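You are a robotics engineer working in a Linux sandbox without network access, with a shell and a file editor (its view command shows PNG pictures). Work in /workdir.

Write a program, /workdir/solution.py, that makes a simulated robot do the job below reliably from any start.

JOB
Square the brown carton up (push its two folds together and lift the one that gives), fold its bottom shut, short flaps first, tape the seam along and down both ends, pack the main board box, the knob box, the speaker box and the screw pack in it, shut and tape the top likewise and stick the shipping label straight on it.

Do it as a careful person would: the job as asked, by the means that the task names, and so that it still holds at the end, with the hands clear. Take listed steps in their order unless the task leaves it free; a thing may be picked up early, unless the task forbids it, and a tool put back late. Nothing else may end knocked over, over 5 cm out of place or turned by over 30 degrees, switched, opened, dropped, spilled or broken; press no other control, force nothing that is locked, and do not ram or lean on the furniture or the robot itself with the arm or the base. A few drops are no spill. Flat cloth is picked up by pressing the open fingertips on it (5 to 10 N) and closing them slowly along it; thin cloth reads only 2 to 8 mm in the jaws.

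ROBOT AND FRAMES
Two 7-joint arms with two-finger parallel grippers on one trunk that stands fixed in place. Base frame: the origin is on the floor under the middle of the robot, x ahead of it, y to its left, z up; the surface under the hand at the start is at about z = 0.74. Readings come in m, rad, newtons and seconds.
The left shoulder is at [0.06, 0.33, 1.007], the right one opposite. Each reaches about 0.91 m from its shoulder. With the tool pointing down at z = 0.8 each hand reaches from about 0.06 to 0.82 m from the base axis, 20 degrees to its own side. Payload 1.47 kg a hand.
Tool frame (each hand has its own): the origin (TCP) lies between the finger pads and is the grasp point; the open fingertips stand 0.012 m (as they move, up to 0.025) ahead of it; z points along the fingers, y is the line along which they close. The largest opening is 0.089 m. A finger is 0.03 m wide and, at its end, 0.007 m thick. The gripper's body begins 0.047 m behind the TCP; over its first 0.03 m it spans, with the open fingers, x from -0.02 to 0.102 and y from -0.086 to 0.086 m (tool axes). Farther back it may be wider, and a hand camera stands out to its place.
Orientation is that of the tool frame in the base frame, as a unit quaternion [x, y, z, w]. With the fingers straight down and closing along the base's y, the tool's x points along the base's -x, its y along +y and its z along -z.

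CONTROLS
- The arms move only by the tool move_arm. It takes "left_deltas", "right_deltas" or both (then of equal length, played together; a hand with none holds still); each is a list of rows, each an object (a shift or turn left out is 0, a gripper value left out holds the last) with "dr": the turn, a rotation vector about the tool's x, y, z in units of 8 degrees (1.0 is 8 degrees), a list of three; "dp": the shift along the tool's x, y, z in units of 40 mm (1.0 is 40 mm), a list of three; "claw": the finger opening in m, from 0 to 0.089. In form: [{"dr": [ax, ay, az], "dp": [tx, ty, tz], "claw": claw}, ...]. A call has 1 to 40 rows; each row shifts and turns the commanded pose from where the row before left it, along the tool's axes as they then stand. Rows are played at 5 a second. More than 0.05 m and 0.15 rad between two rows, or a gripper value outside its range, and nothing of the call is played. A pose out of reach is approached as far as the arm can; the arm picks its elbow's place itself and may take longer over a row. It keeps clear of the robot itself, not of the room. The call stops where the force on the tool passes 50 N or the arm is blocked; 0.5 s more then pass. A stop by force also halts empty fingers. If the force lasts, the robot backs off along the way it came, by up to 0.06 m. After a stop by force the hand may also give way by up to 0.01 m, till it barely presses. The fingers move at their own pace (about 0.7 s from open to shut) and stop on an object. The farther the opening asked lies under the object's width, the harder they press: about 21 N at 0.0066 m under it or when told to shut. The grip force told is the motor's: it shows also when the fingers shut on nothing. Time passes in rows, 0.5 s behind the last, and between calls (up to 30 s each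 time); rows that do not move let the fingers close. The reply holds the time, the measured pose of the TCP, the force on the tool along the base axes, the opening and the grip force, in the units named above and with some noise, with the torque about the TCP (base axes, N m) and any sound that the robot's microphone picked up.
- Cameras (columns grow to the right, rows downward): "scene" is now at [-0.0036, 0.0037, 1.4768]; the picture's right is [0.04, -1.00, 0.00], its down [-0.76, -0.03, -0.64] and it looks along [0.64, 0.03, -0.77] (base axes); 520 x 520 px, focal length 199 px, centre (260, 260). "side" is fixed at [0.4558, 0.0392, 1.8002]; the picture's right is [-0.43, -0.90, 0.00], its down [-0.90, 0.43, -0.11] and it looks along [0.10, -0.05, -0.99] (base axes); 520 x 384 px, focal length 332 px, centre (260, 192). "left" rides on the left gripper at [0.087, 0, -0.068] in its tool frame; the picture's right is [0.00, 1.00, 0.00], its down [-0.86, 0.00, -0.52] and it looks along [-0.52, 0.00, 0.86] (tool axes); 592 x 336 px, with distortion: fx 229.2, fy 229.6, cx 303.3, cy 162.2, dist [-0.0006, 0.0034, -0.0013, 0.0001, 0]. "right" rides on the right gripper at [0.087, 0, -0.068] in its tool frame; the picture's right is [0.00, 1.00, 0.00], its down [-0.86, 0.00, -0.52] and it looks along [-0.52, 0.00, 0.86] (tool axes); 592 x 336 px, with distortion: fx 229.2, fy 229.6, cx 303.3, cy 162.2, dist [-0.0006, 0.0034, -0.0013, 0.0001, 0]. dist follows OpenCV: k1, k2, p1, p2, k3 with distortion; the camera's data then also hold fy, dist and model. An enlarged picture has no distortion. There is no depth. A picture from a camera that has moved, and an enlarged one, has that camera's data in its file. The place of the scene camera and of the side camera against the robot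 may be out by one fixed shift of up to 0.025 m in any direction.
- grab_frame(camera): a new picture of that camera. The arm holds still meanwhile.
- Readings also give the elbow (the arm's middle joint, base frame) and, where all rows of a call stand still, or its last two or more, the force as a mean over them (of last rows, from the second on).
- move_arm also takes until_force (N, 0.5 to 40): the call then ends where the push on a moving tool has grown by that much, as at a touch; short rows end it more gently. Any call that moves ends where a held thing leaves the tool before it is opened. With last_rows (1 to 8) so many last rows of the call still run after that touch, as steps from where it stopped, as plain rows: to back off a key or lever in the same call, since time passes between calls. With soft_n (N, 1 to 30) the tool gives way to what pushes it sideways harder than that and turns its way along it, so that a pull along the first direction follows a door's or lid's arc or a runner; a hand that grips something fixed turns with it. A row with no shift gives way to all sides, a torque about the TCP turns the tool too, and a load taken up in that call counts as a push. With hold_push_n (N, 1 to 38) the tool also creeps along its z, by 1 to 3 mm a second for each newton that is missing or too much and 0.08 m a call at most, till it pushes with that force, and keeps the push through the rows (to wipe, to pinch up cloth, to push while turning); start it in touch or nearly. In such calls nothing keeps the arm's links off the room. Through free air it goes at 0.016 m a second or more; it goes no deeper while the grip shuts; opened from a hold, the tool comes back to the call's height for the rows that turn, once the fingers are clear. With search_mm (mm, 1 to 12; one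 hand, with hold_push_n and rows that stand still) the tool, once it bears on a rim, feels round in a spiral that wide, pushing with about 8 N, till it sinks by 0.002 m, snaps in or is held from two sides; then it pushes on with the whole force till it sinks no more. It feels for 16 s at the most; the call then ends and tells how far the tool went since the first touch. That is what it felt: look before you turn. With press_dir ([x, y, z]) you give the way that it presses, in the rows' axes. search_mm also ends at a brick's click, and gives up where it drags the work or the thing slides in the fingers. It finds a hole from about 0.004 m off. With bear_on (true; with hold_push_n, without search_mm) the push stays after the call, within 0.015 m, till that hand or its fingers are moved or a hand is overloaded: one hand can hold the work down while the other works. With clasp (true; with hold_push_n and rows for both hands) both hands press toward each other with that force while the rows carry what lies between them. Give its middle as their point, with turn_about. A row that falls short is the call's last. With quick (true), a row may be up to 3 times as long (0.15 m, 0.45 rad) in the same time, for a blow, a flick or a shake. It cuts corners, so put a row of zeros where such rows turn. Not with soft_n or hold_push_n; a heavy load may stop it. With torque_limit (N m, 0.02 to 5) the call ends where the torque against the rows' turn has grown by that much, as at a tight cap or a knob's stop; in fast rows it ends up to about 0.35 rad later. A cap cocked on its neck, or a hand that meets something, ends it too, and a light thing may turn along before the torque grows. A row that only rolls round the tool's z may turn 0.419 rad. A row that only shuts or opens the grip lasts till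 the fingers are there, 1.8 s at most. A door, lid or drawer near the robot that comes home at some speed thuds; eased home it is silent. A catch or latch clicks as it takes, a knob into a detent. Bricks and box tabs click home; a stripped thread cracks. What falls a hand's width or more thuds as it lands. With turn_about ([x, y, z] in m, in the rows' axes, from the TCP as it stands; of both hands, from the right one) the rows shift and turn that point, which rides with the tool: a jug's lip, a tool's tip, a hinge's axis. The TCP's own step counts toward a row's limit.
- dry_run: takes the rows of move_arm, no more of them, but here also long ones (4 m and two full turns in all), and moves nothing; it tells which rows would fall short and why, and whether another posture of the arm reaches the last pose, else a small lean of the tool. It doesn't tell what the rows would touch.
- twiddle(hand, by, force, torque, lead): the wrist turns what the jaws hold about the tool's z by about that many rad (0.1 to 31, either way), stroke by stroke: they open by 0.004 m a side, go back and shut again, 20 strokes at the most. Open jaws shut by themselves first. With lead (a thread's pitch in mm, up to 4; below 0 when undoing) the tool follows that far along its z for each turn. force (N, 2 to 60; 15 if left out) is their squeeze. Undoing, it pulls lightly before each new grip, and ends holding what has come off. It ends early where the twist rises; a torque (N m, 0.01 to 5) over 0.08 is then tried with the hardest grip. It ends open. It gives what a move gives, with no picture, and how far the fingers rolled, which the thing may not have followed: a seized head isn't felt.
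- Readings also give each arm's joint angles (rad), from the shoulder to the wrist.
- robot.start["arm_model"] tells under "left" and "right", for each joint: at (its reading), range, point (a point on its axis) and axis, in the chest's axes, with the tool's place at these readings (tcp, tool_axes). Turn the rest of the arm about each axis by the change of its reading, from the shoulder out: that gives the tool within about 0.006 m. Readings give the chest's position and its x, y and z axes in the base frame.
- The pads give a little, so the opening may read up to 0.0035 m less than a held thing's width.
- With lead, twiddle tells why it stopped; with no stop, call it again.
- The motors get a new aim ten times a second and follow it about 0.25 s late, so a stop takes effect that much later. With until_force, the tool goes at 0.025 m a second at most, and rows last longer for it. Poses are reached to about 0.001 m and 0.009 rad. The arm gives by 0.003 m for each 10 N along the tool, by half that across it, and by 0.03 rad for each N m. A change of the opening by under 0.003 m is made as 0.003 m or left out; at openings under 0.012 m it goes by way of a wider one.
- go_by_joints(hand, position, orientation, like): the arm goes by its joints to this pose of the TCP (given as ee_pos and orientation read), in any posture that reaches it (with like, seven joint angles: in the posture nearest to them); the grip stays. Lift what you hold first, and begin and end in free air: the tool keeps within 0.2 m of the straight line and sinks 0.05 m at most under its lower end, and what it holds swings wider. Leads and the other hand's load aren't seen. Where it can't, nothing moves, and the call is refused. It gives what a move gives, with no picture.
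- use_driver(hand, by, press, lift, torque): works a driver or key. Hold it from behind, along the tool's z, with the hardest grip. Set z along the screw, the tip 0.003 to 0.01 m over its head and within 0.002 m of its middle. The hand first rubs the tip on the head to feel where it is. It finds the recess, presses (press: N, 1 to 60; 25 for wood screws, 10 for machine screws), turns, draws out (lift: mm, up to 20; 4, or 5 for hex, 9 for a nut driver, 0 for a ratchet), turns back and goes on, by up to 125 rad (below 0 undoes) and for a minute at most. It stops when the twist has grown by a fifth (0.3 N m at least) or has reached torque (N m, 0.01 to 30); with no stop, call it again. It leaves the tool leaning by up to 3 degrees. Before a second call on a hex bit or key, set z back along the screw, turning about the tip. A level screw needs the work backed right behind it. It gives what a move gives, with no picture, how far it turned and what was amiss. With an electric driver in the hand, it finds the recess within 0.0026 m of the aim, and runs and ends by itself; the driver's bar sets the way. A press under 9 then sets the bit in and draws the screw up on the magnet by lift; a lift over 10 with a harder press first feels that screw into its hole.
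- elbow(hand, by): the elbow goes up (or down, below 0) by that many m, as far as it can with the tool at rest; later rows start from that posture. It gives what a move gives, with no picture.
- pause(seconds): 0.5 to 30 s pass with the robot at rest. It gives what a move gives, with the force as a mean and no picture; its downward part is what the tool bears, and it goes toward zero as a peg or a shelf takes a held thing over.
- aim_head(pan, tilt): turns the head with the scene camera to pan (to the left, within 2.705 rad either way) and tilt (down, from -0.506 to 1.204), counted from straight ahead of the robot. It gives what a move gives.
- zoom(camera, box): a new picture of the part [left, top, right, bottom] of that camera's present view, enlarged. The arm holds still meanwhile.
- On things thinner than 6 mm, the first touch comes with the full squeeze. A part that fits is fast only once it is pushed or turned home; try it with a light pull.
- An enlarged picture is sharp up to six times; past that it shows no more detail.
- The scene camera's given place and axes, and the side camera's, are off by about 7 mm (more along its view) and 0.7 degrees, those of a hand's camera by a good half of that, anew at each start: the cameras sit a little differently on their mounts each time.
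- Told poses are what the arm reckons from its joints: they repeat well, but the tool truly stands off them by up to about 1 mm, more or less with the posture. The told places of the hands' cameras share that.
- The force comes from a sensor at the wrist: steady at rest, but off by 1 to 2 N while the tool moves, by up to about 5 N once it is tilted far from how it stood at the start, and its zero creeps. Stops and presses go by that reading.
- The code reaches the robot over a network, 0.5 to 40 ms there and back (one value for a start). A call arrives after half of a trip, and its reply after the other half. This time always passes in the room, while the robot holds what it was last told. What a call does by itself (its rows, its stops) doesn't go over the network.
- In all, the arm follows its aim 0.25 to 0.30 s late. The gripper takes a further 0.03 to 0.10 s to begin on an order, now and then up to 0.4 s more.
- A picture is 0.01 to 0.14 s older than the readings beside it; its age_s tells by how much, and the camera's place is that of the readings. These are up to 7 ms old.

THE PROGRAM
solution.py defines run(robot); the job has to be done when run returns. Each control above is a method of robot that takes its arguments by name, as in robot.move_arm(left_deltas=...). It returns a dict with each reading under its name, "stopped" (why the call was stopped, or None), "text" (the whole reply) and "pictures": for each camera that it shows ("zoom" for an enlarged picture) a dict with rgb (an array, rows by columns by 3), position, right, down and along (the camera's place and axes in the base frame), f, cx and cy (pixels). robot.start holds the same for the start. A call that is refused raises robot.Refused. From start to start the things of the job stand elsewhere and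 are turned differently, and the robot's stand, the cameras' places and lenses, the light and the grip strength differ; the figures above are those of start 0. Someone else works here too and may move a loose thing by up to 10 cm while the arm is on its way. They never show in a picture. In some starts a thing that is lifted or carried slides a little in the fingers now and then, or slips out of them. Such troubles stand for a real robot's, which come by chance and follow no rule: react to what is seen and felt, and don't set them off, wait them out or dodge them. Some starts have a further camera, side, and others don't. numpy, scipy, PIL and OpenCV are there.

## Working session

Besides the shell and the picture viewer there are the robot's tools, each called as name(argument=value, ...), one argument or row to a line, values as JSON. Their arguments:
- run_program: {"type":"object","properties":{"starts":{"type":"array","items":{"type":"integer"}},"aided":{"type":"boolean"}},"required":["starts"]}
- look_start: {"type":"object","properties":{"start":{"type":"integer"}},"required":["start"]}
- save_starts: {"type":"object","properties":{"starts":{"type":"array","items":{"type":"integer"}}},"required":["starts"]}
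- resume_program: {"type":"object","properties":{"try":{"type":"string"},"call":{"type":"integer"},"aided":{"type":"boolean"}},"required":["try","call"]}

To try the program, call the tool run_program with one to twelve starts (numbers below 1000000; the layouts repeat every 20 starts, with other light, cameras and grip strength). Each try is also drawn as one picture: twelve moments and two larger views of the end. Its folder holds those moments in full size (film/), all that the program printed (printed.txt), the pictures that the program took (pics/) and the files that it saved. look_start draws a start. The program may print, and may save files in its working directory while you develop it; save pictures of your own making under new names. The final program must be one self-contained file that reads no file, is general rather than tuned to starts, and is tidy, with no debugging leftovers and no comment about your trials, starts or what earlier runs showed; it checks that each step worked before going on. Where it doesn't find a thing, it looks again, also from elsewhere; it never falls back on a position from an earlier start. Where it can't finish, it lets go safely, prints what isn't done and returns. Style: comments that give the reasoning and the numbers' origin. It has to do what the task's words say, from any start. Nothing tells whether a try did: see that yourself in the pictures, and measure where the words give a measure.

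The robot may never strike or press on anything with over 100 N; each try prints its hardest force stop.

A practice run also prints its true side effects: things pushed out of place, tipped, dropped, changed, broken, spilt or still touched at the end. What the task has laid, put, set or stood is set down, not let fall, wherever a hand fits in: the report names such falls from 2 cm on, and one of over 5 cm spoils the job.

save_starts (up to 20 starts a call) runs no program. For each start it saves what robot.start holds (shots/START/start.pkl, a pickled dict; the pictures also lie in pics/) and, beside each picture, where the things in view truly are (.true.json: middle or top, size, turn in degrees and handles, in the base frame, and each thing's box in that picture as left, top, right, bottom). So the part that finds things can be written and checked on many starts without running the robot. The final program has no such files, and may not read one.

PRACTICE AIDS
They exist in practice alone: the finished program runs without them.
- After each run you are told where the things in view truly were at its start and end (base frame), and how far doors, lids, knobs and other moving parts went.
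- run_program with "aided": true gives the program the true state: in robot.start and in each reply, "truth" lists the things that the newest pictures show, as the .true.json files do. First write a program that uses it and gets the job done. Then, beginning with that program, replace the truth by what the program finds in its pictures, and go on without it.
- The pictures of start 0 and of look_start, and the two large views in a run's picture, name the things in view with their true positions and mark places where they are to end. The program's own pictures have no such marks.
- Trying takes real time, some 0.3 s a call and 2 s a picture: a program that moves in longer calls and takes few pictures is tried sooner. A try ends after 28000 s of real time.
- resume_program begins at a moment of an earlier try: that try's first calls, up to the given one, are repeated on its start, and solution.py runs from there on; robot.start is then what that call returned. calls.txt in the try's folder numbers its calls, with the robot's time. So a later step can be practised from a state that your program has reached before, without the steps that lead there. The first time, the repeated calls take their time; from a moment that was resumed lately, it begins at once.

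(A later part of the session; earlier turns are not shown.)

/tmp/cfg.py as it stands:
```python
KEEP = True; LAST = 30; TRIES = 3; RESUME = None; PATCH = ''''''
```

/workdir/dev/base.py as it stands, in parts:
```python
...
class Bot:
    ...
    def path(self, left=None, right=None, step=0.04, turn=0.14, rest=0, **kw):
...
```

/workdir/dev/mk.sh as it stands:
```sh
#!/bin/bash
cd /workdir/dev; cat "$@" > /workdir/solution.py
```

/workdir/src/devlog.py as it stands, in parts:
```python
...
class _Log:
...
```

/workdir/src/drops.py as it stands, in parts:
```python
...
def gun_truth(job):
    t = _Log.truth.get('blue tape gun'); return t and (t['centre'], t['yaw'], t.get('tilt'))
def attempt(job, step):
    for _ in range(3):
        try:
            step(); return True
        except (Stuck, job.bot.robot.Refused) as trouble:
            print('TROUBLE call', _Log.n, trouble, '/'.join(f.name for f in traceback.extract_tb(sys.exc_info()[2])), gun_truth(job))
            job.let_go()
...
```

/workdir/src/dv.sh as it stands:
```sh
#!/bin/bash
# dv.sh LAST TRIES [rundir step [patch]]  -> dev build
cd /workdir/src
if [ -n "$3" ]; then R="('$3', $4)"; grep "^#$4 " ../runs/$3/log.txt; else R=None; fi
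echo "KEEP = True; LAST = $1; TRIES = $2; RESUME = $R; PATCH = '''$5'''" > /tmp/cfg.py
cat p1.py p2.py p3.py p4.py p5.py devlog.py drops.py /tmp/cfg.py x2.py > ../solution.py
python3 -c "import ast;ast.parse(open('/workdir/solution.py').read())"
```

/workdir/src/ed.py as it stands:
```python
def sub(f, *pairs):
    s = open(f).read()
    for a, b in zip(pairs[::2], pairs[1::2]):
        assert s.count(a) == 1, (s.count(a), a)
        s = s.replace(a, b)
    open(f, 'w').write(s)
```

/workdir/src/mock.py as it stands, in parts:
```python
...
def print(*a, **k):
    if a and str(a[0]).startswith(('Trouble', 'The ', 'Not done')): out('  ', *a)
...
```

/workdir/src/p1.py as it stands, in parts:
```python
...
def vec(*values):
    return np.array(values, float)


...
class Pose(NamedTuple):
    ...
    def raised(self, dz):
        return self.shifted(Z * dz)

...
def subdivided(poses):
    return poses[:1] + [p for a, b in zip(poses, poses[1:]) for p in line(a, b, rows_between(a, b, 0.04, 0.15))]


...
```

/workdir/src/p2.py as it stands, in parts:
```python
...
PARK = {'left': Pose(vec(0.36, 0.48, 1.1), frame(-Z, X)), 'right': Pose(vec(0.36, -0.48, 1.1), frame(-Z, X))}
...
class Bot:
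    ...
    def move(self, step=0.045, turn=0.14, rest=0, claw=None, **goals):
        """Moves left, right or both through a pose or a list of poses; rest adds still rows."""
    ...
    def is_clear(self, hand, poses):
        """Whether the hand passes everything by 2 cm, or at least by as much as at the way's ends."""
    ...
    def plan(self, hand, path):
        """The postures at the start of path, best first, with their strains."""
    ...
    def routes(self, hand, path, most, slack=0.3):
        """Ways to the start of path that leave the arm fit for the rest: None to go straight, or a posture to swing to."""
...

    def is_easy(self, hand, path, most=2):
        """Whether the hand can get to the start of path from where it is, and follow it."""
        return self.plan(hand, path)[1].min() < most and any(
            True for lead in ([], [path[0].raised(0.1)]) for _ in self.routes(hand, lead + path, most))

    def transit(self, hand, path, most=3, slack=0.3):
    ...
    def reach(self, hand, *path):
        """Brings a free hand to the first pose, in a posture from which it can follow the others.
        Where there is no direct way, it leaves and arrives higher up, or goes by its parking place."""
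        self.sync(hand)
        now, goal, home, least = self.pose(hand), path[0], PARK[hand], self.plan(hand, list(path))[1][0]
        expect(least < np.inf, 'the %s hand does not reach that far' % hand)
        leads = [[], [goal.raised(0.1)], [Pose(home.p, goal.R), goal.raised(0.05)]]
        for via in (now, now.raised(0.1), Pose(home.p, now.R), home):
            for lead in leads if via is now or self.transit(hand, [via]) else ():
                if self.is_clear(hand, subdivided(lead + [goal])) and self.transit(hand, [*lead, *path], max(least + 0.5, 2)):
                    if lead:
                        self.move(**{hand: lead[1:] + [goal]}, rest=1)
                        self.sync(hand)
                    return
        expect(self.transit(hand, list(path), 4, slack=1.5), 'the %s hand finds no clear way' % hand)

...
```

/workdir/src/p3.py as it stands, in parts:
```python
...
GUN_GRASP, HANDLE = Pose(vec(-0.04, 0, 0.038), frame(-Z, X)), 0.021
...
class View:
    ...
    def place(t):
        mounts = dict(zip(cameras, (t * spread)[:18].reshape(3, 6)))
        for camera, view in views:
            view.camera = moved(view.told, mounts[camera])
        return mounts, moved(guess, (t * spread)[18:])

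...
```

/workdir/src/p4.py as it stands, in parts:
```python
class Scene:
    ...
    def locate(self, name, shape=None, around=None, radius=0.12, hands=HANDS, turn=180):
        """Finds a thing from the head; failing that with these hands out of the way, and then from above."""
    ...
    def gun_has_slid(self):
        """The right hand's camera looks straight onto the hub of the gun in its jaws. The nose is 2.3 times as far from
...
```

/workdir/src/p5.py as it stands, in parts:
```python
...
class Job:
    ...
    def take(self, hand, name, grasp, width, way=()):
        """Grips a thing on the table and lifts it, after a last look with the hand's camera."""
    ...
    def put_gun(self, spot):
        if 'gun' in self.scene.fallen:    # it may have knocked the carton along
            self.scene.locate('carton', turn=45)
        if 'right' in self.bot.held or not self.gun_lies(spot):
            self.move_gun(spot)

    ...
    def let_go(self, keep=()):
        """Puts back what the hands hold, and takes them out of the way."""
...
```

```bash
cd /workdir/src; python3 - <<'E'
import ed
ed.sub('p2.py', '''    def is_easy(self, hand, path, most=2):
        """Whether the hand can get to the start of path from where it is, and follow it."""
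        return self.plan(hand, path)[1].min() < most and any(
            True for lead in ([], [path[0].raised(0.1)]) for _ in self.routes(hand, lead + path, most))
''', '''    def leads(self, hand, goal):
        """The poses by way of which a hand may come to goal: none, one above it, or its parking place."""
        leads = ([], [goal.raised(0.1)], [Pose(PARK[hand].p, goal.R), goal.raised(0.05)])
        return (lead for lead in leads if self.is_clear(hand, subdivided(lead + [goal])))

    def is_easy(self, hand, path, most=2):
        """Whether the hand can get to the start of path from where it is, and follow it."""
        return self.plan(hand, path)[1].min() < most and any(
            True for lead in self.leads(hand, path[0]) for _ in self.routes(hand, lead + path, most))
''', '''        leads = [[], [goal.raised(0.1)], [Pose(home.p, goal.R), goal.raised(0.05)]]
        for via in (now, now.raised(0.1), Pose(home.p, now.R), home):
            for lead in leads if via is now or self.transit(hand, [via]) else ():
                if self.is_clear(hand, subdivided(lead + [goal])) and self.transit(hand, [*lead, *path], max(least + 0.5, 2)):
''', '''        for via in (now, now.raised(0.1), Pose(home.p, now.R), home):
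            for lead in self.leads(hand, goal) if via is now or self.transit(hand, [via]) else ():
                if self.transit(hand, [*lead, *path], max(least + 0.5, 2)):
''')
E
(OMP_NUM_THREADS=1 python3 mock.py -p -g -r 116 > /tmp/ma.txt 2>&1 &  OMP_NUM_THREADS=1 python3 mock.py -f 9 3 > /tmp/mb.txt 2>&1; wait); cat /tmp/ma.txt /tmp/mb.txt | cut -c1-250; cat x2.py; cat devlog.py; cat drops.py; grep '^#' ../runs/065_start53/log.txt | head -5;  grep -n 'aside\|Trouble' ../runs/065_start53/log.txt | head
```

```text
== layout 116
   e=0.24 ca(0.46 -0.03 95) gu(0.49 -0.54 12) sh(0.53 0.22 27) ma(0.43 0.31 -145) kn(0.34 0.23 179) sp(0.69 0.17 173) sc(0.68 -0.00 16)
   aside screw pack 0.003 True [ 0.68 -0.   15.77] -> [0.38 0.14 0.  ]
   aside main board box 0.003 False [   0.43    0.31 -145.47] -> [   0.43    0.31 -145.47]
   drawn main board box left [0.02  0.035 0.   ] 0
   aside main board box 0.003 True [   0.45    0.34 -145.47] -> [0.56 0.08 0.  ]
   aside speaker box 0.003 True [  0.78   0.15 173.82] -> [  0.4    0.22 180.  ]
   The carton is packed, taped and labelled.
   links left carton 0.024 pack:889/set_down:243
   sim 384 s, 171 calls, 15 jumps, 1 spins, cpu 114
== layout 9
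   The carton is packed, taped and labelled.
   hand-hand 0.008 put_gun:266/move_gun:285/turn_gun_over:369
   sim 138 s, 51 calls, 7 jumps, 0 spins, cpu 20
== layout 3
   The carton is packed, taped and labelled.
   hand-hand 0.008 put_gun:266/move_gun:285/turn_gun_over:369
   sim 137 s, 51 calls, 4 jumps, 0 spins, cpu 20

# ---- dev tail: state is pickled before every step; RESUME = (run dir, step number)
import types, sys, io
_m = types.ModuleType('sol'); _m.__dict__.update(globals()); sys.modules['sol'] = _m
for _c in (Pose, Spot, Solid, Shape, Rim, Arm, Bot, View, Scene, Job, Edges, Hold): _c.__module__ = 'sol'
def _known(robot): return dict(E1=FALLEN['gun'][2], E2=FALLEN['gun'][3], E3=FALLEN['gun'][4], robot=robot, FLAT=FLAT, TUBE=TUBE, GUN=GUN, FLIPPED=FLIPPED, LABEL=LABEL, LEAFLET=LEAFLET, **ITEMS)
def save_job(job, f):
    known = {id(v): k for k, v in _known(job.bot.robot).items()}
    for v in job.scene.whole.values(): v.colours = None
    job.bot.last = {k: v for k, v in job.bot.last.items() if k != 'pictures'}
    p = pickle.Pickler(open(f, 'wb')); p.persistent_id = lambda o: known.get(id(o)); p.dump((job, _Log.n, _Log.truth))
def load_job(robot, f):
    u = pickle.Unpickler(open(f, 'rb')); u.persistent_load = lambda k: _known(robot)[k]
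    old, _Log.n, _Log.truth = u.load(); [old.__dict__.setdefault(k, v) for k, v in dict(labelled=False, rolled=set(), bumps=Counter(), swivel=0).items()]
    return old
def run(robot):
    _Log.keep = KEEP; first = 0
    if RESUME:
        first = RESUME[1] if RESUME[1] < 50 else 99; job = load_job(robot, '/workdir/runs/%s/job%02d.pkl' % RESUME)
        try: exec(PATCH, dict(globals(), job=job, robot=robot))
        except Exception: print(traceback.format_exc())
    else:
        job = Job(robot)
    steps = job.steps(); done = 98
    try:
        for done, (what, step) in list(enumerate(steps))[first:LAST]:
            save_job(job, 'job%02d.pkl' % done)
            print('#%d %s: call %d t=%.0f cpu=%.0f' % (done, what, _Log.n, job.bot.last['clock'], time.process_time()))
            for _ in range(TRIES):
                try:
                    step(); break
                except (Stuck, robot.Refused) as trouble:
                    fr = [f for f in traceback.extract_tb(sys.exc_info()[2])]
                    print('TROUBLE call', _Log.n, trouble, '/'.join(f.name for f in fr))
                    if TRIES > 1: job.let_go(keep=('label',))
            else:
                print('GAVE UP'); break
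        else:
            save_job(job, 'job%02d.pkl' % (done + 1))
    except Exception:
        print(traceback.format_exc())
    print('END call %d t=%.0f cpu=%.0f' % (_Log.n, job.bot.last['clock'], time.process_time()), state(_Log.truth))

# ---- dev only
import builtins, pickle, os, time, traceback
np.set_printoptions(precision=4, suppress=True, linewidth=220)
class _Log:
    f = None; n = 0; pics = 0; truth = {}; keep = False; last = None
def print(*a, **k):
    if _Log.f is None: _Log.f = open('log.txt', 'w')
    builtins.print(*a, **k, file=_Log.f, flush=True)
def truth(r):
    return {t['name']: t for t in r.get('truth') or []}
def moved_by(pose):
    return (pose.p * 1000).round(1), Rotation.from_matrix(pose.R).as_rotvec(degrees=True).round(1)
def state(T):
    c = T.get('brown carton')
    s = ' '.join('%s=%s' % (''.join(w[0] for w in n.split()[2:]), t['now']) for n, t in sorted(T.items()) if 'now' in t)
    return '%s %s' % (c and (c['centre'], c['yaw'], c['tilt']), s)
_call = Bot.call
def call(self, control, **a):
    _Log.n += 1
    try:
        r = _call(self, control, **a)
    except self.robot.Refused as e:
        print('   REFUSED', _Log.n, control, str(e)[:200]); raise
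    _Log.last = r
    if control not in ('zoom', 'grab_frame'):
        keep = ('_ee_pos', '_contact_force', '_mean force', '_torque', '_gripper_', '_joint angles')
        fr = '/'.join(f.name for f in traceback.extract_stack()[-6:-1] if f.name not in ('play', '<genexpr>', 'call'))
        with open('replies.txt', 'a') as f:
            f.write('%d t=%.1f %s %s %s\n' % (_Log.n, r['clock'], fr, {k: v for k, v in a.items() if 'deltas' not in k and k not in ('position', 'orientation', 'like', 'press_dir')}, r['stopped'] or ''))
            for h in HANDS:
                if h + '_deltas' in a or a.get('hand') == h or control == 'pause':
                    f.write('    %s aim %s ' % (h, self.aim[h].p.round(4).tolist()) + ' '.join('%s=%s' % (k[1:6], r[h + k + ('width' if k == '_gripper_' else '')]) for k in keep if h + k + ('width' if k == '_gripper_' else '') in r) + ' g=%s\n' % r[h + '_gripper_force'])
            for l in r['text'].split('\n'):
                if l.startswith('heard'): f.write('    ' + l[:100] + '\n')
    if truth(r):
        _Log.truth = truth(r)
        for h, hold in self.held.items():
            key = {'gun': 'blue tape gun', 'label': 'shipping label'}.get(hold.name, hold.name); t = _Log.truth.get(key)
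            if t:
                m = self.pose(h).then(hold.grasp.inverse()); c = m.inverse().carries(t['centre'])
                print('    held', _Log.n, hold.name, (c * 1000).round(1), 'tilt', t.get('tilt'), '%.0f' % math.degrees(math.acos(np.clip(m.R[2, 2], -1, 1))), 'yaw %.0f' % wrapped(t['yaw'] - spot_of(m).yaw, 90))
    extra = [l[:130] for l in r['text'].split('\n') if not l.startswith(('left_', 'right_', 'chest', 'head ', 'clock', 'stops so far', 'left joints', 'right joints')) and 'rip' not in l[:12] and 'as much as was asked' not in l]
    if extra and control not in ('zoom', 'grab_frame'): print('   !! call', _Log.n, control, extra)
    if control == 'go_by_joints': print('   joints', _Log.n, a['hand'], np.round(a['like'], 1), 't=%.0f' % r['clock'])
    if control == 'zoom':
        _Log.pics += 1
        if _Log.keep:
            pic = r['pictures']['zoom']; d = {'truth': r.get('truth'), 'camera': a['camera'], 'pic': dict(pic)}; d['pic']['rgb'] = cv2.imencode('.png', pic['rgb'])[1]
            pickle.dump(d, open('v%03d.pkl' % _Log.n, 'wb'))
    return r
Bot.call = call
def tspot(T, n, shape):
    key = {'gun': 'blue tape gun', 'label': 'shipping label', 'carton': 'brown carton'}.get(n, n)
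    if key not in T: return None
    t = T[key]; c = t['centre']
    if n == 'carton':
        if shape.size[2] > 0.05 and shape is not TUBE and 'brown carton inside' in T: c = T['brown carton inside']['top']
        return Spot(c[0], c[1], t['yaw'] + 180)
    if n == 'gun': return Spot(*(vec(*c) - 0.017 * heading(t['yaw'] + 90))[:2], t['yaw'])
    if n == 'leaflet': return Spot(*(vec(*c) - 0.0965 * heading(t['yaw'] + 90))[:2], t['yaw'] + 90)
    return Spot(c[0], c[1], t['yaw'] + 90)
_search = View.search
def search(self, *a, **k):
    r = _search(self, *a, **k); _Log.share = r[1]; return r
View.search = search
_look = Scene.look
def look(self, name, shape, around, radius, camera='scene', *a, **k):
    pose = _look(self, name, shape, around, radius, camera, *a, **k)
    s = tspot(_Log.truth, name, shape); e = ''
    if s and pose is not None:
        d = pose.p - s.pose.p; e = 'err %.1f %.1f %.1f' % (d[0] * 1000, d[1] * 1000, wrapped(spot_of(pose).yaw - s.yaw, shape.period))
    print('  look', _Log.n, name, camera, 'NONE' if pose is None else np.round(self.spots[name], 3), '%.2f' % _Log.share, e, state(_Log.truth) if name == 'carton' else '')
    return pose
Scene.look = look
_stands = Scene.stands
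def stands(self, name, *a):
    r = _stands(self, name, *a)
    if not r: print('  NOT STANDING', _Log.n, name)
    return r
Scene.stands = stands
_calibrate = calibrate
def calibrate(*a):
    r = _calibrate(*a); print('  calibrate', r[0] and np.array(list(r[0].values())).round(4).tolist(), r[2]); return r
# dev: drop the gun at chosen moments of the carry and recover it
def gun_truth(job):
    t = _Log.truth.get('blue tape gun'); return t and (t['centre'], t['yaw'], t.get('tilt'))
def attempt(job, step):
    for _ in range(3):
        try:
            step(); return True
        except (Stuck, job.bot.robot.Refused) as trouble:
            print('TROUBLE call', _Log.n, trouble, '/'.join(f.name for f in traceback.extract_tb(sys.exc_info()[2])), gun_truth(job))
            job.let_go()
def drop(job, k, share):
    bot, scene = job.bot, job.scene
    rim = job.see_carton(); scene.locate('gun')
    def tool(m, z, lean): return taping(rim, m, z, lean).then(GUN_GRASP)
    job.take('right', 'gun', GUN_GRASP, HANDLE)
    low, far = -0.062, 9
    way = [bot.pose('right'), tool(-0.1, 0.045 - job.height, 57).shifted(-0.27 * rim.h), tool(-0.125, low, far).shifted(-0.2 * rim.h), tool(-0.142, low, far).shifted(-0.14 * rim.h), tool(-0.142, low, far)]
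    end = line(way[k], way[k + 1], 10)[int(share * 10) - 1]
    bot.move(right=way[1:k + 1] + [end])
    bot.held.pop('right'); bot.lost['gun'] = bot.pose('right').then(GUN_GRASP.inverse())
    bot.grip('right', 0.06); bot.call('pause', seconds=1); bot.sync('right'); bot.leave(right=-0.05 * bot.pose('right').R[:, 2])
    job.let_go()
def drops(job, cases):
    for k, share in cases:
        save_job(job, 'job%02d.pkl' % (50 + cases.index((k, share)))); print('#%d drop' % (50 + cases.index((k, share))), k, share, 'call', _Log.n)
        if not attempt(job, lambda: drop(job, k, share)): return
        save_job(job, 'job%02d.pkl' % (70 + cases.index((k, share)))); print('#%d fell' % (70 + cases.index((k, share))), 'call', _Log.n, gun_truth(job))
        if not attempt(job, lambda: job.put_gun(job.gun_home)): return
        print('RECOVERED', gun_truth(job))
def slid(job, turn, sunk):
    bot, scene = job.bot, job.scene
    scene.locate('gun')
    g = placing((0, 0, 0.024), vec(-0.04, 0, 0.014 + sunk), rot(Y, turn) @ GUN_GRASP.R)
    job.take('right', 'gun', g, HANDLE)
    bot.held['right'] = bot.held['right']._replace(grasp=GUN_GRASP)
    print('slid?', scene.gun_has_slid(), moved_by(g.inverse().then(bot.held['right'].grasp)))
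    job.put_gun(job.gun_home)
def peel(job, pitch, depth, dz, rise=0.3, step=0.006, opening=0.025):
    bot, scene = job.bot, job.scene
    scene.locate('label', turn=30); scene.overlook('left', scene.spots['label'])
    scene.look('label', LABEL, scene.spots['label'], 0.03, 'left', 10)
    label = scene.spots['label'].pose
    edge, ahead = label.carries((-0.057, 0, 0.075)), label.R[:, 0]
    P = lambda x, z: label_pinch(edge + ahead * x + Z * z, ahead, pitch)
    before, pinch = P(-0.02, 0.012 * pitch / 25), P(depth, dz)
    print('strain', bot.plan('left', [before.backed(0.03).raised(0.08), before, pinch, P(-0.1, 0.02), P(-0.1, 0.15)])[1][:3])
    bot.reach('left', before.backed(0.03).raised(0.08), before, pinch, P(-0.1, 0.02), P(-0.1, 0.15))
    bot.move(left=before, step=0.02, claw=opening, rest=2)
    scene.view('left', edge + box(0.04, 0.06, 0.03))
    bot.move(left=pinch, step=0.006, rest=3); f0 = bot.force('left')
    scene.view('left', edge + box(0.04, 0.06, 0.03))
    bot.grip('left', 0)
    def show(tag):
        scene.view('left', bot.pose('left').p + ahead * 0.04 + box(0.05, 0.06, 0.04)); t = _Log.truth.get('shipping label')
        c = t and label.inverse().carries(t['centre']) * 1000
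        print(tag, _Log.n, 'w', bot.opening('left'), 'F', (label.R.T @ (bot.force('left') - f0)).round(1), 'tip', (label.inverse().carries(bot.pose('left').carries((0, 0, TIP))) * 1000).round(1), t and (c.round(1), t['tilt']))
    show('shut')
    for d in (0.004, 0.008, 0.014, 0.022, 0.035, 0.06, 0.112):
        bot.move(left=P(depth - d, dz + min(d * rise, 0.023)), step=step, rest=2); show('%.3f' % d)
#0 find the things: call 0 t=0 cpu=2
#1 make room: call 39 t=49 cpu=14
#2 square the carton up: call 85 t=178 cpu=80
#3 stand it on its head: call 110 t=237 cpu=85
#4 fold the short flaps of the bottom in: call 128 t=270 cpu=87
```

```bash
cd /workdir/src; sed -n 1,40p ../runs/065_start53/log.txt | cut -c1-170 | grep -v joints; ./dv.sh 2 3 065_start53 1 "
for n in ('speaker box', 'screw pack', 'knob box', 'main board box'):
    job.scene.locate(n); a = job.scene.spots[n]
    attempt(job, lambda: job.draw_out(n)); print('DRAWN', n, np.round(a, 3), np.round(job.scene.spots[n], 3))
"
```

```text
#0 find the things: call 0 t=0 cpu=2
  look 6 carton scene [ 0.344 -0.083 86.563] 1.00 err -16.0 0.4 -0.4 ([0.36, -0.083, 0.742], -93.0, 0) bbf=0.0 btf=0.0 bw=178.0
  look 7 leaflet scene [ 0.649 -0.254  1.517] 1.00  
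  look 8 carton scene [ 0.344 -0.083 86.558] 1.00 err -16.0 0.3 -0.4 ([0.36, -0.083, 0.742], -93.0, 0) bbf=0.0 btf=0.0 bw=178.0
  look 9 carton scene [ 0.344 -0.083 86.643] 1.00 err -16.2 0.4 -0.4 ([0.36, -0.083, 0.742], -93.0, 0) bbf=0.0 btf=0.0 bw=178.0
  calibrate [[0.0041, 0.0089, 0.0216, 0.0159, -0.0043, -0.0035], [-0.001, -0.001, -0.0007, -0.0007, 0.0029, 0.008], [-0.0015, -0.0011, 0.0065, -0.0006, 0.0096, 0.0058]] 0
  look 28 leaflet scene [ 0.67  -0.256  2.027] 0.97  
  look 30 label scene [0.505 0.14  2.226] 0.96 err 0.1 0.7 0.2 
  look 30 label scene [0.505 0.14  2.226] 0.96 err 0.1 0.7 0.2 
  look 31 gun scene [ 0.475 -0.541 19.826] 0.98 err -1.0 -2.0 -0.2 
  look 33 main board box scene [  0.418   0.319 -71.249] 1.00 err 1.1 1.5 -0.2 
  look 33 main board box scene [  0.418   0.319 -71.249] 1.00 err 1.1 1.5 -0.2 
  look 35 knob box scene [  0.303   0.311 -62.542] 1.00 err -0.6 0.5 0.5 
  look 35 knob box scene [  0.303   0.311 -62.542] 1.00 err -0.6 0.5 0.5 
  look 37 speaker box scene [  0.423   0.106 -44.708] 1.00 err 0.6 0.3 -0.7 
  look 37 speaker box scene [  0.423   0.106 -44.708] 1.00 err 0.6 0.3 -0.7 
  look 39 screw pack scene [  0.332   0.083 -24.172] 0.99 err 1.1 0.4 -0.2 
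  look 39 screw pack scene [  0.332   0.083 -24.172] 0.99 err 1.1 0.4 -0.2 
#1 make room: call 39 t=49 cpu=14
  look 40 carton scene [ 0.36  -0.083 86.861] 1.00 err -0.0 -0.3 -0.1 ([0.36, -0.083, 0.742], -93.0, 0) bbf=0.0 btf=0.0 bw=178.0
  look 41 main board box scene [  0.418   0.32  -71.317] 1.00 err 1.1 1.6 -0.3 
  look 42 knob box scene [  0.304   0.311 -62.487] 1.00 err -0.5 0.6 0.5 
  look 44 speaker box scene [  0.423   0.106 -44.741] 1.00 err 0.6 0.3 -0.7 
  look 44 speaker box scene [  0.423   0.106 -44.741] 1.00 err 0.6 0.3 -0.7 
  look 49 screw pack left [  0.333   0.084 -29.464] 0.87 err 2.1 1.0 -5.5 
    held 53 screw pack [-2.   0.7 17.2] tilt 0 0 yaw 30
    held 54 screw pack [-0.6  1.4 17.3] tilt 0 0 yaw 30
    held 55 screw pack [-1.1  0.6 16.8] tilt 0 0 yaw 30
    held 56 screw pack [-1.1  0.8 17.7] tilt 0 0 yaw 30
  look 64 speaker box left [  0.423   0.102 -44.681] 1.00 err 1.1 -3.9 -0.7 
    held 68 speaker box [-1.5  1.4 15.3] tilt 0 0 yaw -0
#1 make room: call 39 t=49 cpu=14
```

resume_program(
  try="065_start53",
  call=39,
  aided=true,
)

```text
start 53: the program ran to its end; ended at 134 s after 45 calls; force stops 0; side effects: none; picture: runs/066_start53/film.png
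truly, at the start (base frame, m): brown carton middle [0.36, -0.083, 0.742], turned -93.0 degrees; main board box middle [0.417, 0.318, 0.753], turned -161.0 degrees; brown carton inside top [0.318, -0.081, 0.833], turned -93.0 degrees; knob box middle [0.304, 0.31, 0.754], turned 27.0 degrees; speaker box middle [0.422, 0.106, 0.755], turned 46.0 degrees; screw pack middle [0.331, 0.083, 0.756], turned 6.0 degrees; shipping label middle [0.505, 0.139, 0.815], turned -88.0 degrees; brown carton left top flap middle [0.451, -0.062, 0.749], turned to 0.0 degrees (shut 90.0, open 0.0); brown carton front top flap middle [0.454, -0.088, 0.742], turned to 0.0 degrees (shut 90.0, open 0.0); brown carton left wall middle [0.361, -0.058, 0.749], turned to 2.0 degrees (shut 90.0, open 0.0); brown carton back top flap middle [0.445, -0.267, 0.752], turned to 0.0 degrees (shut 90.0, open 0.0); brown carton back wall middle [0.351, -0.263, 0.752], turned to 178.0 degrees (shut 90.0, open 0.0); brown carton left bottom flap middle [0.271, -0.053, 0.749], turned to 0.0 degrees (shut 90.0, open 0.0); brown carton front bottom flap middle [0.266, -0.078, 0.742], turned to 0.0 degrees (shut 90.0, open 0.0); brown carton back bottom flap middle [0.257, -0.258, 0.752], turned to 0.0 degrees (shut 90.0, open 0.0); label feeder middle [0.531, 0.14, 0.777], turned -88.0 degrees
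truly, at the end (base frame, m): brown carton middle [0.36, -0.083, 0.742], turned -93.0 degrees; main board box middle [0.45, 0.3, 0.753], turned -161.0 degrees; brown carton inside top [0.318, -0.081, 0.833], turned -93.0 degrees; knob box middle [0.286, 0.278, 0.754], turned 28.0 degrees; speaker box middle [0.374, 0.188, 0.755], turned 46.0 degrees; screw pack middle [0.312, 0.118, 0.756], turned 5.0 degrees; shipping label middle [0.505, 0.139, 0.815], turned -88.0 degrees; blue tape gun middle [0.47, -0.523, 0.769], turned 20.0 degrees; brown carton right wall middle [0.35, -0.288, 0.745], turned to 2.0 degrees (shut 90.0, open 0.0); brown carton right top flap middle [0.439, -0.292, 0.745], turned to -0.0 degrees (shut 90.0, open 0.0); brown carton back wall middle [0.351, -0.263, 0.752], turned to 178.0 degrees (shut 90.0, open 0.0); brown carton back top flap middle [0.445, -0.267, 0.752], turned to 0.0 degrees (shut 90.0, open 0.0); brown carton right bottom flap middle [0.26, -0.283, 0.745], turned to -0.0 degrees (shut 90.0, open 0.0); brown carton back bottom flap middle [0.257, -0.258, 0.752], turned to 0.0 degrees (shut 90.0, open 0.0)
truly, parts that move: brown carton left top flap turns from 90 (shut) to 0 (open) degrees: 0 at the start, 0 to 0 on the way, 0 at the end; brown carton front top flap turns from 90 (shut) to 0 (open) degrees: 0 at the start, 0 to 0 on the way, 0 at the end; brown carton left wall turns from 90 (shut) to 0 (open) degrees: 2 at the start, 2 to 2 on the way, 2 at the end; brown carton back top flap turns from 90 (shut) to 0 (open) degrees: 0 at the start, 0 to 0 on the way, 0 at the end; brown carton back wall turns from 90 (shut) to 0 (open) degrees: 178 at the start, 178 to 178 on the way, 178 at the end; brown carton left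 bottom flap turns from 90 (shut) to 0 (open) degrees: 0 at the start, 0 to 0 on the way, 0 at the end; brown carton front bottom flap turns from 90 (shut) to 0 (open) degrees: 0 at the start, 0 to 0 on the way, 0 at the end; brown carton back bottom flap turns from 90 (shut) to 0 (open) degrees: 0 at the start, 0 to 0 on the way, 0 at the end
```

```bash
cd /workdir/src; cut -c1-200 ../runs/066_start53/log.txt | grep -v joints | head -40; grep -A2 "press" ../runs/066_start53/replies.txt | cut -c1-230 | head -16
```

```text
  look 41 speaker box scene [  0.423   0.106 -44.703] 1.00 err 0.6 0.3 -0.7 
  look 41 speaker box scene [  0.423   0.106 -44.703] 1.00 err 0.6 0.3 -0.7 
  look 49 speaker box scene [  0.375   0.188 -44.787] 1.00 err 0.6 0.4 -0.8 
  look 49 speaker box scene [  0.375   0.188 -44.787] 1.00 err 0.6 0.4 -0.8 
DRAWN speaker box [  0.423   0.106 -44.703] [  0.375   0.188 -44.787]
  look 51 screw pack scene [  0.332   0.083 -45.2  ] 0.99 err 1.1 0.2 -6.2 
  look 51 screw pack scene [  0.332   0.083 -45.2  ] 0.99 err 1.1 0.2 -6.2 
  look 59 screw pack scene [  0.313   0.119 -70.455] 0.97 err 0.8 0.6 -0.5 
  look 59 screw pack scene [  0.313   0.119 -70.455] 0.97 err 0.8 0.6 -0.5 
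DRAWN screw pack [  0.332   0.083 -45.2  ] [  0.313   0.119 -70.455]
  look 60 knob box scene [  0.303   0.311 -62.562] 1.00 err -0.5 0.6 0.4 
  look 68 knob box scene [  0.286   0.279 -62.529] 1.00 err -0.2 0.8 -0.5 
DRAWN knob box [  0.303   0.311 -62.562] [  0.286   0.279 -62.529]
  look 69 main board box scene [  0.418   0.32  -71.35 ] 1.00 err 1.1 1.6 -0.3 
  look 76 main board box scene [  0.451   0.301 -71.311] 1.00 err 1.2 1.1 -0.3 
DRAWN main board box [  0.418   0.32  -71.35 ] [  0.451   0.301 -71.311]
#1 make room: call 76 t=129 cpu=14
  look 77 carton scene [ 0.36  -0.083 86.871] 1.00 err -0.0 -0.3 -0.1 ([0.36, -0.083, 0.742], -93.0, 0) bbf=0.0 btf=0.0 bw=178.0
  look 78 main board box scene [  0.451   0.301 -71.284] 1.00 err 1.2 1.1 -0.3 
  look 79 knob box scene [  0.286   0.279 -62.539] 1.00 err -0.3 0.8 -0.5 
  look 81 speaker box scene [  0.375   0.188 -44.84 ] 1.00 err 0.6 0.4 -0.8 
  look 81 speaker box scene [  0.375   0.188 -44.84 ] 1.00 err 0.6 0.4 -0.8 
  look 83 screw pack scene [  0.313   0.118 -85.315] 0.99 err 0.7 0.3 -0.3 
  look 83 screw pack scene [  0.313   0.118 -85.315] 0.99 err 0.7 0.3 -0.3 
  look 84 gun scene [ 0.475 -0.541 19.907] 0.97 err -1.1 -2.0 -0.1 
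END call 84 t=129 cpu=17 ([0.36, -0.083, 0.742], -93.0, 0) bbf=0.0 btf=0.0 bw=178.0
45 t=70.8 attempt/<lambda>/draw_out/press {'hold_push_n': 5, 'bear_on': True} 
    left aim [0.3731, 0.193, 0.7947] ee_po=[0.3735, 0.1919, 0.7948] conta=[0.9, -1.8, 3.8] torqu=[-0.03, 0.04, 0.0] gripp=0.0 joint=[0.145, -0.073, 0.278, 2.705, 0.038, 0.504, 0.389] g=21.9
46 t=72.2 <lambda>/draw_out/leave/move {} 
--
55 t=89.3 attempt/<lambda>/draw_out/press {'hold_push_n': 5, 'bear_on': True} 
    left aim [0.3134, 0.1188, 0.798] ee_po=[0.3153, 0.1173, 0.7978] conta=[1.4, -1.7, 4.7] torqu=[0.04, 0.03, 0.01] gripp=0.0 joint=[0.182, -0.133, 0.538, 2.74, 0.134, 0.511, 0.602] g=22.7
56 t=90.7 <lambda>/draw_out/leave/move {} 
--
65 t=108.8 attempt/<lambda>/draw_out/press {'hold_push_n': 5, 'bear_on': True} 
    left aim [0.2836, 0.2752, 0.7924] ee_po=[0.2848, 0.2768, 0.7925] conta=[0.9, 0.9, 5.6] torqu=[0.04, 0.04, -0.01] gripp=0.0 joint=[1.285, -1.297, -1.351, 2.958, -1.307, 1.339, 1.107] g=21.8
66 t=110.2 <lambda>/draw_out/leave/move {} 
--
73 t=125.4 attempt/<lambda>/draw_out/press {'hold_push_n': 5, 'bear_on': True} 
    left aim [0.4542, 0.2991, 0.7907] ee_po=[0.4535, 0.2995, 0.7906] conta=[-1.8, 1.4, 5.8] torqu=[0.04, 0.03, 0.0] gripp=0.0 joint=[0.133, 0.091, -0.056, 2.524, 0.012, 0.525, 0.07] g=21.9
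74 t=126.8 <lambda>/draw_out/leave/move {} 
```

```bash
cd /workdir/src; cat >> drops.py <<'E'
def droop(job, u):
    bot, scene = job.bot, job.scene
    scene.locate('gun')
    g = Pose(vec(u, 0, 0.038), GUN_GRASP.R)
    job.take('right', 'gun', g, HANDLE)
    bot.move(right=bot.aim['right'].raised(0.12), rest=5)
    bot.held['right'] = bot.held['right']._replace(grasp=GUN_GRASP)
    print('DROOP', u, 'slid?', scene.gun_has_slid(), gun_truth(job))
    job.let_go()
    print('LET GO', _Log.n, list(bot.held), gun_truth(job))
    attempt(job, lambda: job.put_gun(job.gun_home))
    print('BACK', _Log.n, gun_truth(job))
E
./dv.sh 1 3 065_start53 1 "
for u in (-0.125, -0.095, -0.07, -0.14):
    attempt(job, lambda: droop(job, u))
"
```

```text
#1 make room: call 39 t=49 cpu=14
```

resume_program(
  try="065_start53",
  call=39,
  aided=true,
)

```text
start 53: the program ran to its end; ended at 446 s after 193 calls; force stops 0; side effects: none; picture: runs/067_start53/film.png
truly, at the start (base frame, m): brown carton middle [0.36, -0.083, 0.742], turned -93.0 degrees; main board box middle [0.417, 0.318, 0.753], turned -161.0 degrees; brown carton inside top [0.318, -0.081, 0.833], turned -93.0 degrees; knob box middle [0.304, 0.31, 0.754], turned 27.0 degrees; speaker box middle [0.422, 0.106, 0.755], turned 46.0 degrees; screw pack middle [0.331, 0.083, 0.756], turned 6.0 degrees; shipping label middle [0.505, 0.139, 0.815], turned -88.0 degrees; brown carton left top flap middle [0.451, -0.062, 0.749], turned to 0.0 degrees (shut 90.0, open 0.0); brown carton front top flap middle [0.454, -0.088, 0.742], turned to 0.0 degrees (shut 90.0, open 0.0); brown carton left wall middle [0.361, -0.058, 0.749], turned to 2.0 degrees (shut 90.0, open 0.0); brown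 carton back top flap middle [0.445, -0.267, 0.752], turned to 0.0 degrees (shut 90.0, open 0.0); brown carton back wall middle [0.351, -0.263, 0.752], turned to 178.0 degrees (shut 90.0, open 0.0); brown carton left bottom flap middle [0.271, -0.053, 0.749], turned to 0.0 degrees (shut 90.0, open 0.0); brown carton front bottom flap middle [0.266, -0.078, 0.742], turned to 0.0 degrees (shut 90.0, open 0.0); brown carton back bottom flap middle [0.257, -0.258, 0.752], turned to 0.0 degrees (shut 90.0, open 0.0); label feeder middle [0.531, 0.14, 0.777], turned -88.0 degrees
truly, at the end (base frame, m): brown carton middle [0.36, -0.083, 0.742], turned -93.0 degrees; main board box middle [0.417, 0.318, 0.753], turned -161.0 degrees; brown carton inside top [0.318, -0.081, 0.833], turned -93.0 degrees; knob box middle [0.304, 0.31, 0.754], turned 27.0 degrees; speaker box middle [0.422, 0.106, 0.755], turned 46.0 degrees; screw pack middle [0.331, 0.083, 0.756], turned 6.0 degrees; shipping label middle [0.505, 0.139, 0.815], turned -88.0 degrees; blue tape gun middle [0.469, -0.525, 0.769], turned 20.0 degrees; brown carton right wall middle [0.35, -0.288, 0.745], turned to 2.0 degrees (shut 90.0, open 0.0); brown carton right top flap middle [0.439, -0.292, 0.745], turned to -0.0 degrees (shut 90.0, open 0.0); brown carton back wall middle [0.351, -0.263, 0.752], turned to 178.0 degrees (shut 90.0, open 0.0); brown carton back top flap middle [0.445, -0.267, 0.752], turned to 0.0 degrees (shut 90.0, open 0.0); brown carton back bottom flap middle [0.257, -0.258, 0.752], turned to 0.0 degrees (shut 90.0, open 0.0)
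truly, parts that move: brown carton left top flap turns from 90 (shut) to 0 (open) degrees: 0 at the start, 0 to 0 on the way, 0 at the end; brown carton front top flap turns from 90 (shut) to 0 (open) degrees: 0 at the start, 0 to 0 on the way, 0 at the end; brown carton left wall turns from 90 (shut) to 0 (open) degrees: 2 at the start, 2 to 2 on the way, 2 at the end; brown carton back top flap turns from 90 (shut) to 0 (open) degrees: 0 at the start, 0 to 0 on the way, 0 at the end; brown carton back wall turns from 90 (shut) to 0 (open) degrees: 178 at the start, 178 to 178 on the way, 178 at the end; brown carton left bottom flap turns from 90 (shut) to 0 (open) degrees: 0 at the start, 0 to 0 on the way, 0 at the end; brown carton front bottom flap turns from 90 (shut) to 0 (open) degrees: 0 at the start, 0 to 0 on the way, 0 at the end; brown carton back bottom flap turns from 90 (shut) to 0 (open) degrees: 0 at the start, 0 to 0 on the way, 0 at the end
```

```bash
cd /workdir/src; cut -c1-220 ../runs/067_start53/log.txt | grep -v 'joints\|  look' | head -60
```

```text
    held 49 gun [ -3.5  17.2 -18.7] tilt 22 0 yaw -0
    held 50 gun [-44.5  17.5 -81.6] tilt 57 0 yaw -0
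    held 51 gun [ 40.5  17.5 -81.6] tilt 57 0 yaw -0
    held 52 gun [ 40.5  17.5 -81.6] tilt 57 0 yaw -0
in hand -0.0148 -0.017 0.2248062015503876
DROOP -0.125 slid? True ([0.428, -0.539, 0.878], 20.0, 57)
    held 53 gun [ 40.5  17.5 -81.6] tilt 57 0 yaw -0
    held 54 gun [ 25.8  17.  -91.5] tilt 65 0 yaw -0
    held 55 gun [ 47.3  16.5 -75.7] tilt 51 2 yaw -2
    held 56 gun [ 53.4  16.8 -70.3] tilt 49 0 yaw -0
    held 57 gun [87.2 17.  10.1] tilt 8 1 yaw -0
    held 58 gun [87.1 17.5 28.4] tilt 0 1 yaw -0
LET GO 63 [] ([0.545, -0.49, 0.769], 20.0, 0)
    held 79 gun [-0.1 17.  29.1] tilt 0 0 yaw -0
    held 80 gun [ 0.3 17.5 28.8] tilt 0 0 yaw 0
    held 81 gun [ 0.2 16.7 29.1] tilt 0 0 yaw 0
    held 82 gun [-0.6 17.9 28.9] tilt 0 0 yaw 0
    held 83 gun [-0.4 17.3 29.1] tilt 0 0 yaw 0
BACK 87 ([0.468, -0.525, 0.769], 20.0, 0)
    held 97 gun [-1.  17.3 12.1] tilt 11 1 yaw -0
    held 98 gun [-32.6  16.6 -53.2] tilt 57 0 yaw -1
    held 99 gun [ 23.2  16.2 -54.2] tilt 57 0 yaw -1
    held 100 gun [ 23.2  16.2 -54.2] tilt 57 0 yaw -1
in hand -0.0251 -0.025 0.2013888888888889
DROOP -0.095 slid? True ([0.44, -0.536, 0.905], 19.0, 57)
    held 101 gun [ 23.2  16.2 -54.2] tilt 57 0 yaw -1
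    held 102 gun [ 21.8  17.3 -54.5] tilt 57 0 yaw -1
    held 103 gun [ 22.4  17.3 -53.9] tilt 57 0 yaw -1
    held 104 gun [ 21.9  16.7 -54. ] tilt 57 0 yaw -1
    held 105 gun [ 21.6  17.1 -54.7] tilt 56 1 yaw -1
    held 106 gun [51.5 17.  -8.1] tilt 24 1 yaw -1
    held 107 gun [53.  17.8 32.2] tilt 0 2 yaw 0
LET GO 112 [] ([0.427, -0.539, 0.769], 20.0, 0)
    held 128 gun [-0.7 17.8 28.7] tilt 0 0 yaw -0
    held 129 gun [ 0.1 17.1 28.6] tilt 0 0 yaw 0
    held 130 gun [-0.2 17.8 28.9] tilt 0 0 yaw -0
    held 131 gun [ 0.2 17.2 29.6] tilt 0 0 yaw -0
    held 132 gun [-0.4 17.7 29.1] tilt 0 0 yaw -0
BACK 136 ([0.469, -0.525, 0.769], 20.0, 0)
    held 146 gun [ 0.6 17.2 29. ] tilt 1 1 yaw -0
    held 147 gun [-0.3 17.3 29. ] tilt 1 0 yaw -0
    held 148 gun [29.9 17.5 29.2] tilt 1 0 yaw -0
    held 149 gun [29.9 17.5 29.2] tilt 1 0 yaw -0
in hand -0.0118 -0.0102 0.07692307692307693
DROOP -0.07 slid? True ([0.469, -0.525, 0.989], 20.0, 1)
    held 150 gun [29.8 17.6 29.3] tilt 1 0 yaw -0
    held 151 gun [30.1 17.9 28.8] tilt 0 0 yaw -0
    held 152 gun [30.3 17.3 28.7] tilt 1 0 yaw 0
    held 153 gun [30.4 17.2 29.6] tilt 0 0 yaw -0
    held 154 gun [30.  17.  29.5] tilt 0 0 yaw -0
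    held 155 gun [29.8 18.  29.2] tilt 0 0 yaw -0
LET GO 160 [] ([0.499, -0.514, 0.769], 20.0, 0)
    held 176 gun [ 0.  17.6 29.9] tilt 0 0 yaw 0
    held 177 gun [ 0.1 17.7 29.9] tilt 0 0 yaw -0
    held 178 gun [-0.4 17.6 29.4] tilt 0 0 yaw 1
    held 179 gun [-0.7 17.2 29.7] tilt 0 0 yaw 1
    held 180 gun [-0.6 17.5 29.8] tilt 0 0 yaw -0
BACK 184 ([0.47, -0.525, 0.769], 19.0, 0)
    held 194 gun [ -3.9  17.5 -20.7] tilt 21 0 yaw -0
    held 195 gun [-43.9  16.2 -86.9] tilt 52 0 yaw -1
```

```bash
cd /workdir/src; cut -c1-220 ../runs/067_start53/log.txt | grep -v 'joints\|  look' | tail -n +61; cat mk.sh; cat sm.sh; grep -h '^contains' ../runs/06[15]_*/log.txt | awk '{n=$2; c=$(NF-1); s=$NF; printf "%s %.0f/%.0f\n", n, c, s}' | sort | awk '{a[$1]=a[$1]" "$2} END{for(k in a) print k, a[k]}'
```

```text
    held 196 gun [ 56.   16.2 -86.9] tilt 52 0 yaw -1
    held 197 gun [ 56.   16.2 -86.9] tilt 52 0 yaw -1
in hand -0.0086 -0.0114 0.22321428571428573
DROOP -0.14 slid? True ([0.429, -0.541, 0.873], 18.0, 52)
    held 198 gun [ 56.   16.2 -86.9] tilt 52 0 yaw -1
    held 199 gun [  16.1   15.7 -112.1] tilt 72 0 yaw -1
    held 200 gun [ 67.   16.5 -77.3] tilt 46 1 yaw -1
    held 201 gun [ 68.5  16.4 -75.5] tilt 46 0 yaw -1
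    held 202 gun [102.5  17.6   7.8] tilt 8 0 yaw -0
    held 203 gun [99.9 17.4 36.8] tilt 2 1 yaw -0
LET GO 208 [] ([0.56, -0.493, 0.769], 20.0, 0)
    held 224 gun [-0.2 17.3 30. ] tilt 0 0 yaw -0
    held 225 gun [-0.  17.3 29.1] tilt 0 0 yaw 0
    held 226 gun [-0.1 17.5 29. ] tilt 0 0 yaw 0
    held 227 gun [-0.6 17.3 29.2] tilt 0 0 yaw 0
    held 228 gun [-0.6 17.2 29.7] tilt 0 0 yaw -0
BACK 232 ([0.469, -0.525, 0.769], 20.0, 0)
END call 232 t=446 cpu=78 ([0.36, -0.083, 0.742], -93.0, 0) bbf=0.0 btf=0.0 bw=178.0 rbf=-0.0 rtf=-0.0 rw=2.0
#!/bin/bash
cd /workdir/src; cat "$@" > /workdir/solution.py; python3 -m pyflakes /workdir/solution.py 2>/dev/null | grep -v redefinition
#!/bin/bash
# sm.sh RUN : short summary of a batch
for d in /workdir/runs/$1_*; do echo "== $(basename $d) refused $(grep -c REFUSED $d/log.txt)"; grep -E "TROUB|GAVE|Error|could not|^label|^END" $d/log.txt | cut -c1-170 | head -${2:-8}; done
speaker  113/109 114/109 115/109 116/109 116/109 116/109 117/109 117/109 117/109 117/109 118/109 118/109 118/109 118/109 118/109 119/109 120/109 120/109 121/109 121/109 94/109
main  0/55 61/55 61/55 61/55 62/55 62/55 62/55 62/55 62/55 63/55 63/55 63/55 63/55 63/55 63/55 63/55 64/55 64/55 64/55 64/55 64/55 66/55
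knob  90/87 91/87 92/87 92/87 92/87 93/87 93/87 93/87 94/87 94/87 94/87 94/87 95/87 95/87 95/87 95/87 95/87 96/87 96/87 97/87
screw  128/130 128/130 129/130 132/130 132/130 132/130 132/130 133/130 133/130 133/130 133/130 133/130 133/130 134/130 134/130 135/130 135/130 135/130 136/130 138/130
```

```bash
cd /workdir/src; for f in p1 p2 p3 p4 p5 p6; do cp $f.py ${f}_v7.py; done; grep -n "print(" p[1-6].py | cut -c1-150; awk 'length > 122 {print FILENAME":"FNR": "length}' p[1-6].py | tr '\n' ' '
```

```text
p4.py:110:        print('in hand', round(along, 4), round(across, 4), share)
p5.py:337:                    print('drag', np.round(spot, 3), np.round(end, 3), self.gun_lack(end), spot.pose.inverse().then(at))
p5.py:398:                print('The %s hand could not get clear: %s' % (hand, trouble))
p5.py:535:            print('sunk', hand, sunk[hand])
p5.py:542:        print('bite', bite, self.squeeze(rim.m) - zero)
p5.py:554:            print('lean', lean)
p5.py:584:        print('squeeze', out, self.squeeze(across) - zero)
p5.py:681:        print('pushes', pushes)
p5.py:703:        print('pin', bot.force('right') - zero)
p5.py:728:        print('left', bot.pose('left').p[2] - way('left', 90)[0].p[2])
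p5.py:731:        print('right', bot.pose('right').p[2] - way('right', 90)[0].p[2], bot.force('right'))
p5.py:755:        print('seam', bot.pose('left').p[2] - seam.p[2])
p5.py:774:        print('taped', (red[:, 1:3].min(1) - np.median(red[:, ::3])).round(2))
p5.py:815:                print('   roll', np.round((m, z, lean), 4), round(force, 1))
p5.py:920:        print('contains', name, covered.sum() * 0.04, sum(areas) * 1e4)
p5.py:939:        print('swivel', self.swivel, [round(strain(s), 1) for s in (0, 15, -15)])
p5.py:989:        print('label', moved_by(meant.pose.inverse().then(pose)), share)
p6.py:12:                print('Trouble trying to %s: %s' % (what, trouble))
p6.py:16:            print('Not done: ' + '; '.join(what for what, _ in steps[done:]))
p6.py:18:    print('The carton is packed, taped and labelled.')
p2.py:263: 123 p2.py:266: 123 p3.py:76: 123 p3.py:254: 124 p3.py:257: 126 p4.py:46: 130 p4.py:47: 125 p4.py:90: 125 p5.py:30: 123 p5.py:66: 125 p5.py:98: 123 p5.py:99: 135 p5.py:109: 123 p5.py:191: 123 p5.py:197: 130 p5.py:205: 127 p5.py:233: 123 p5.py:234: 123 p5.py:294: 129 p5.py:314: 127 p5.py:332: 125 p5.py:413: 127 p5.py:635: 128 p5.py:674: 130 p5.py:721: 129 p5.py:770: 123 
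```

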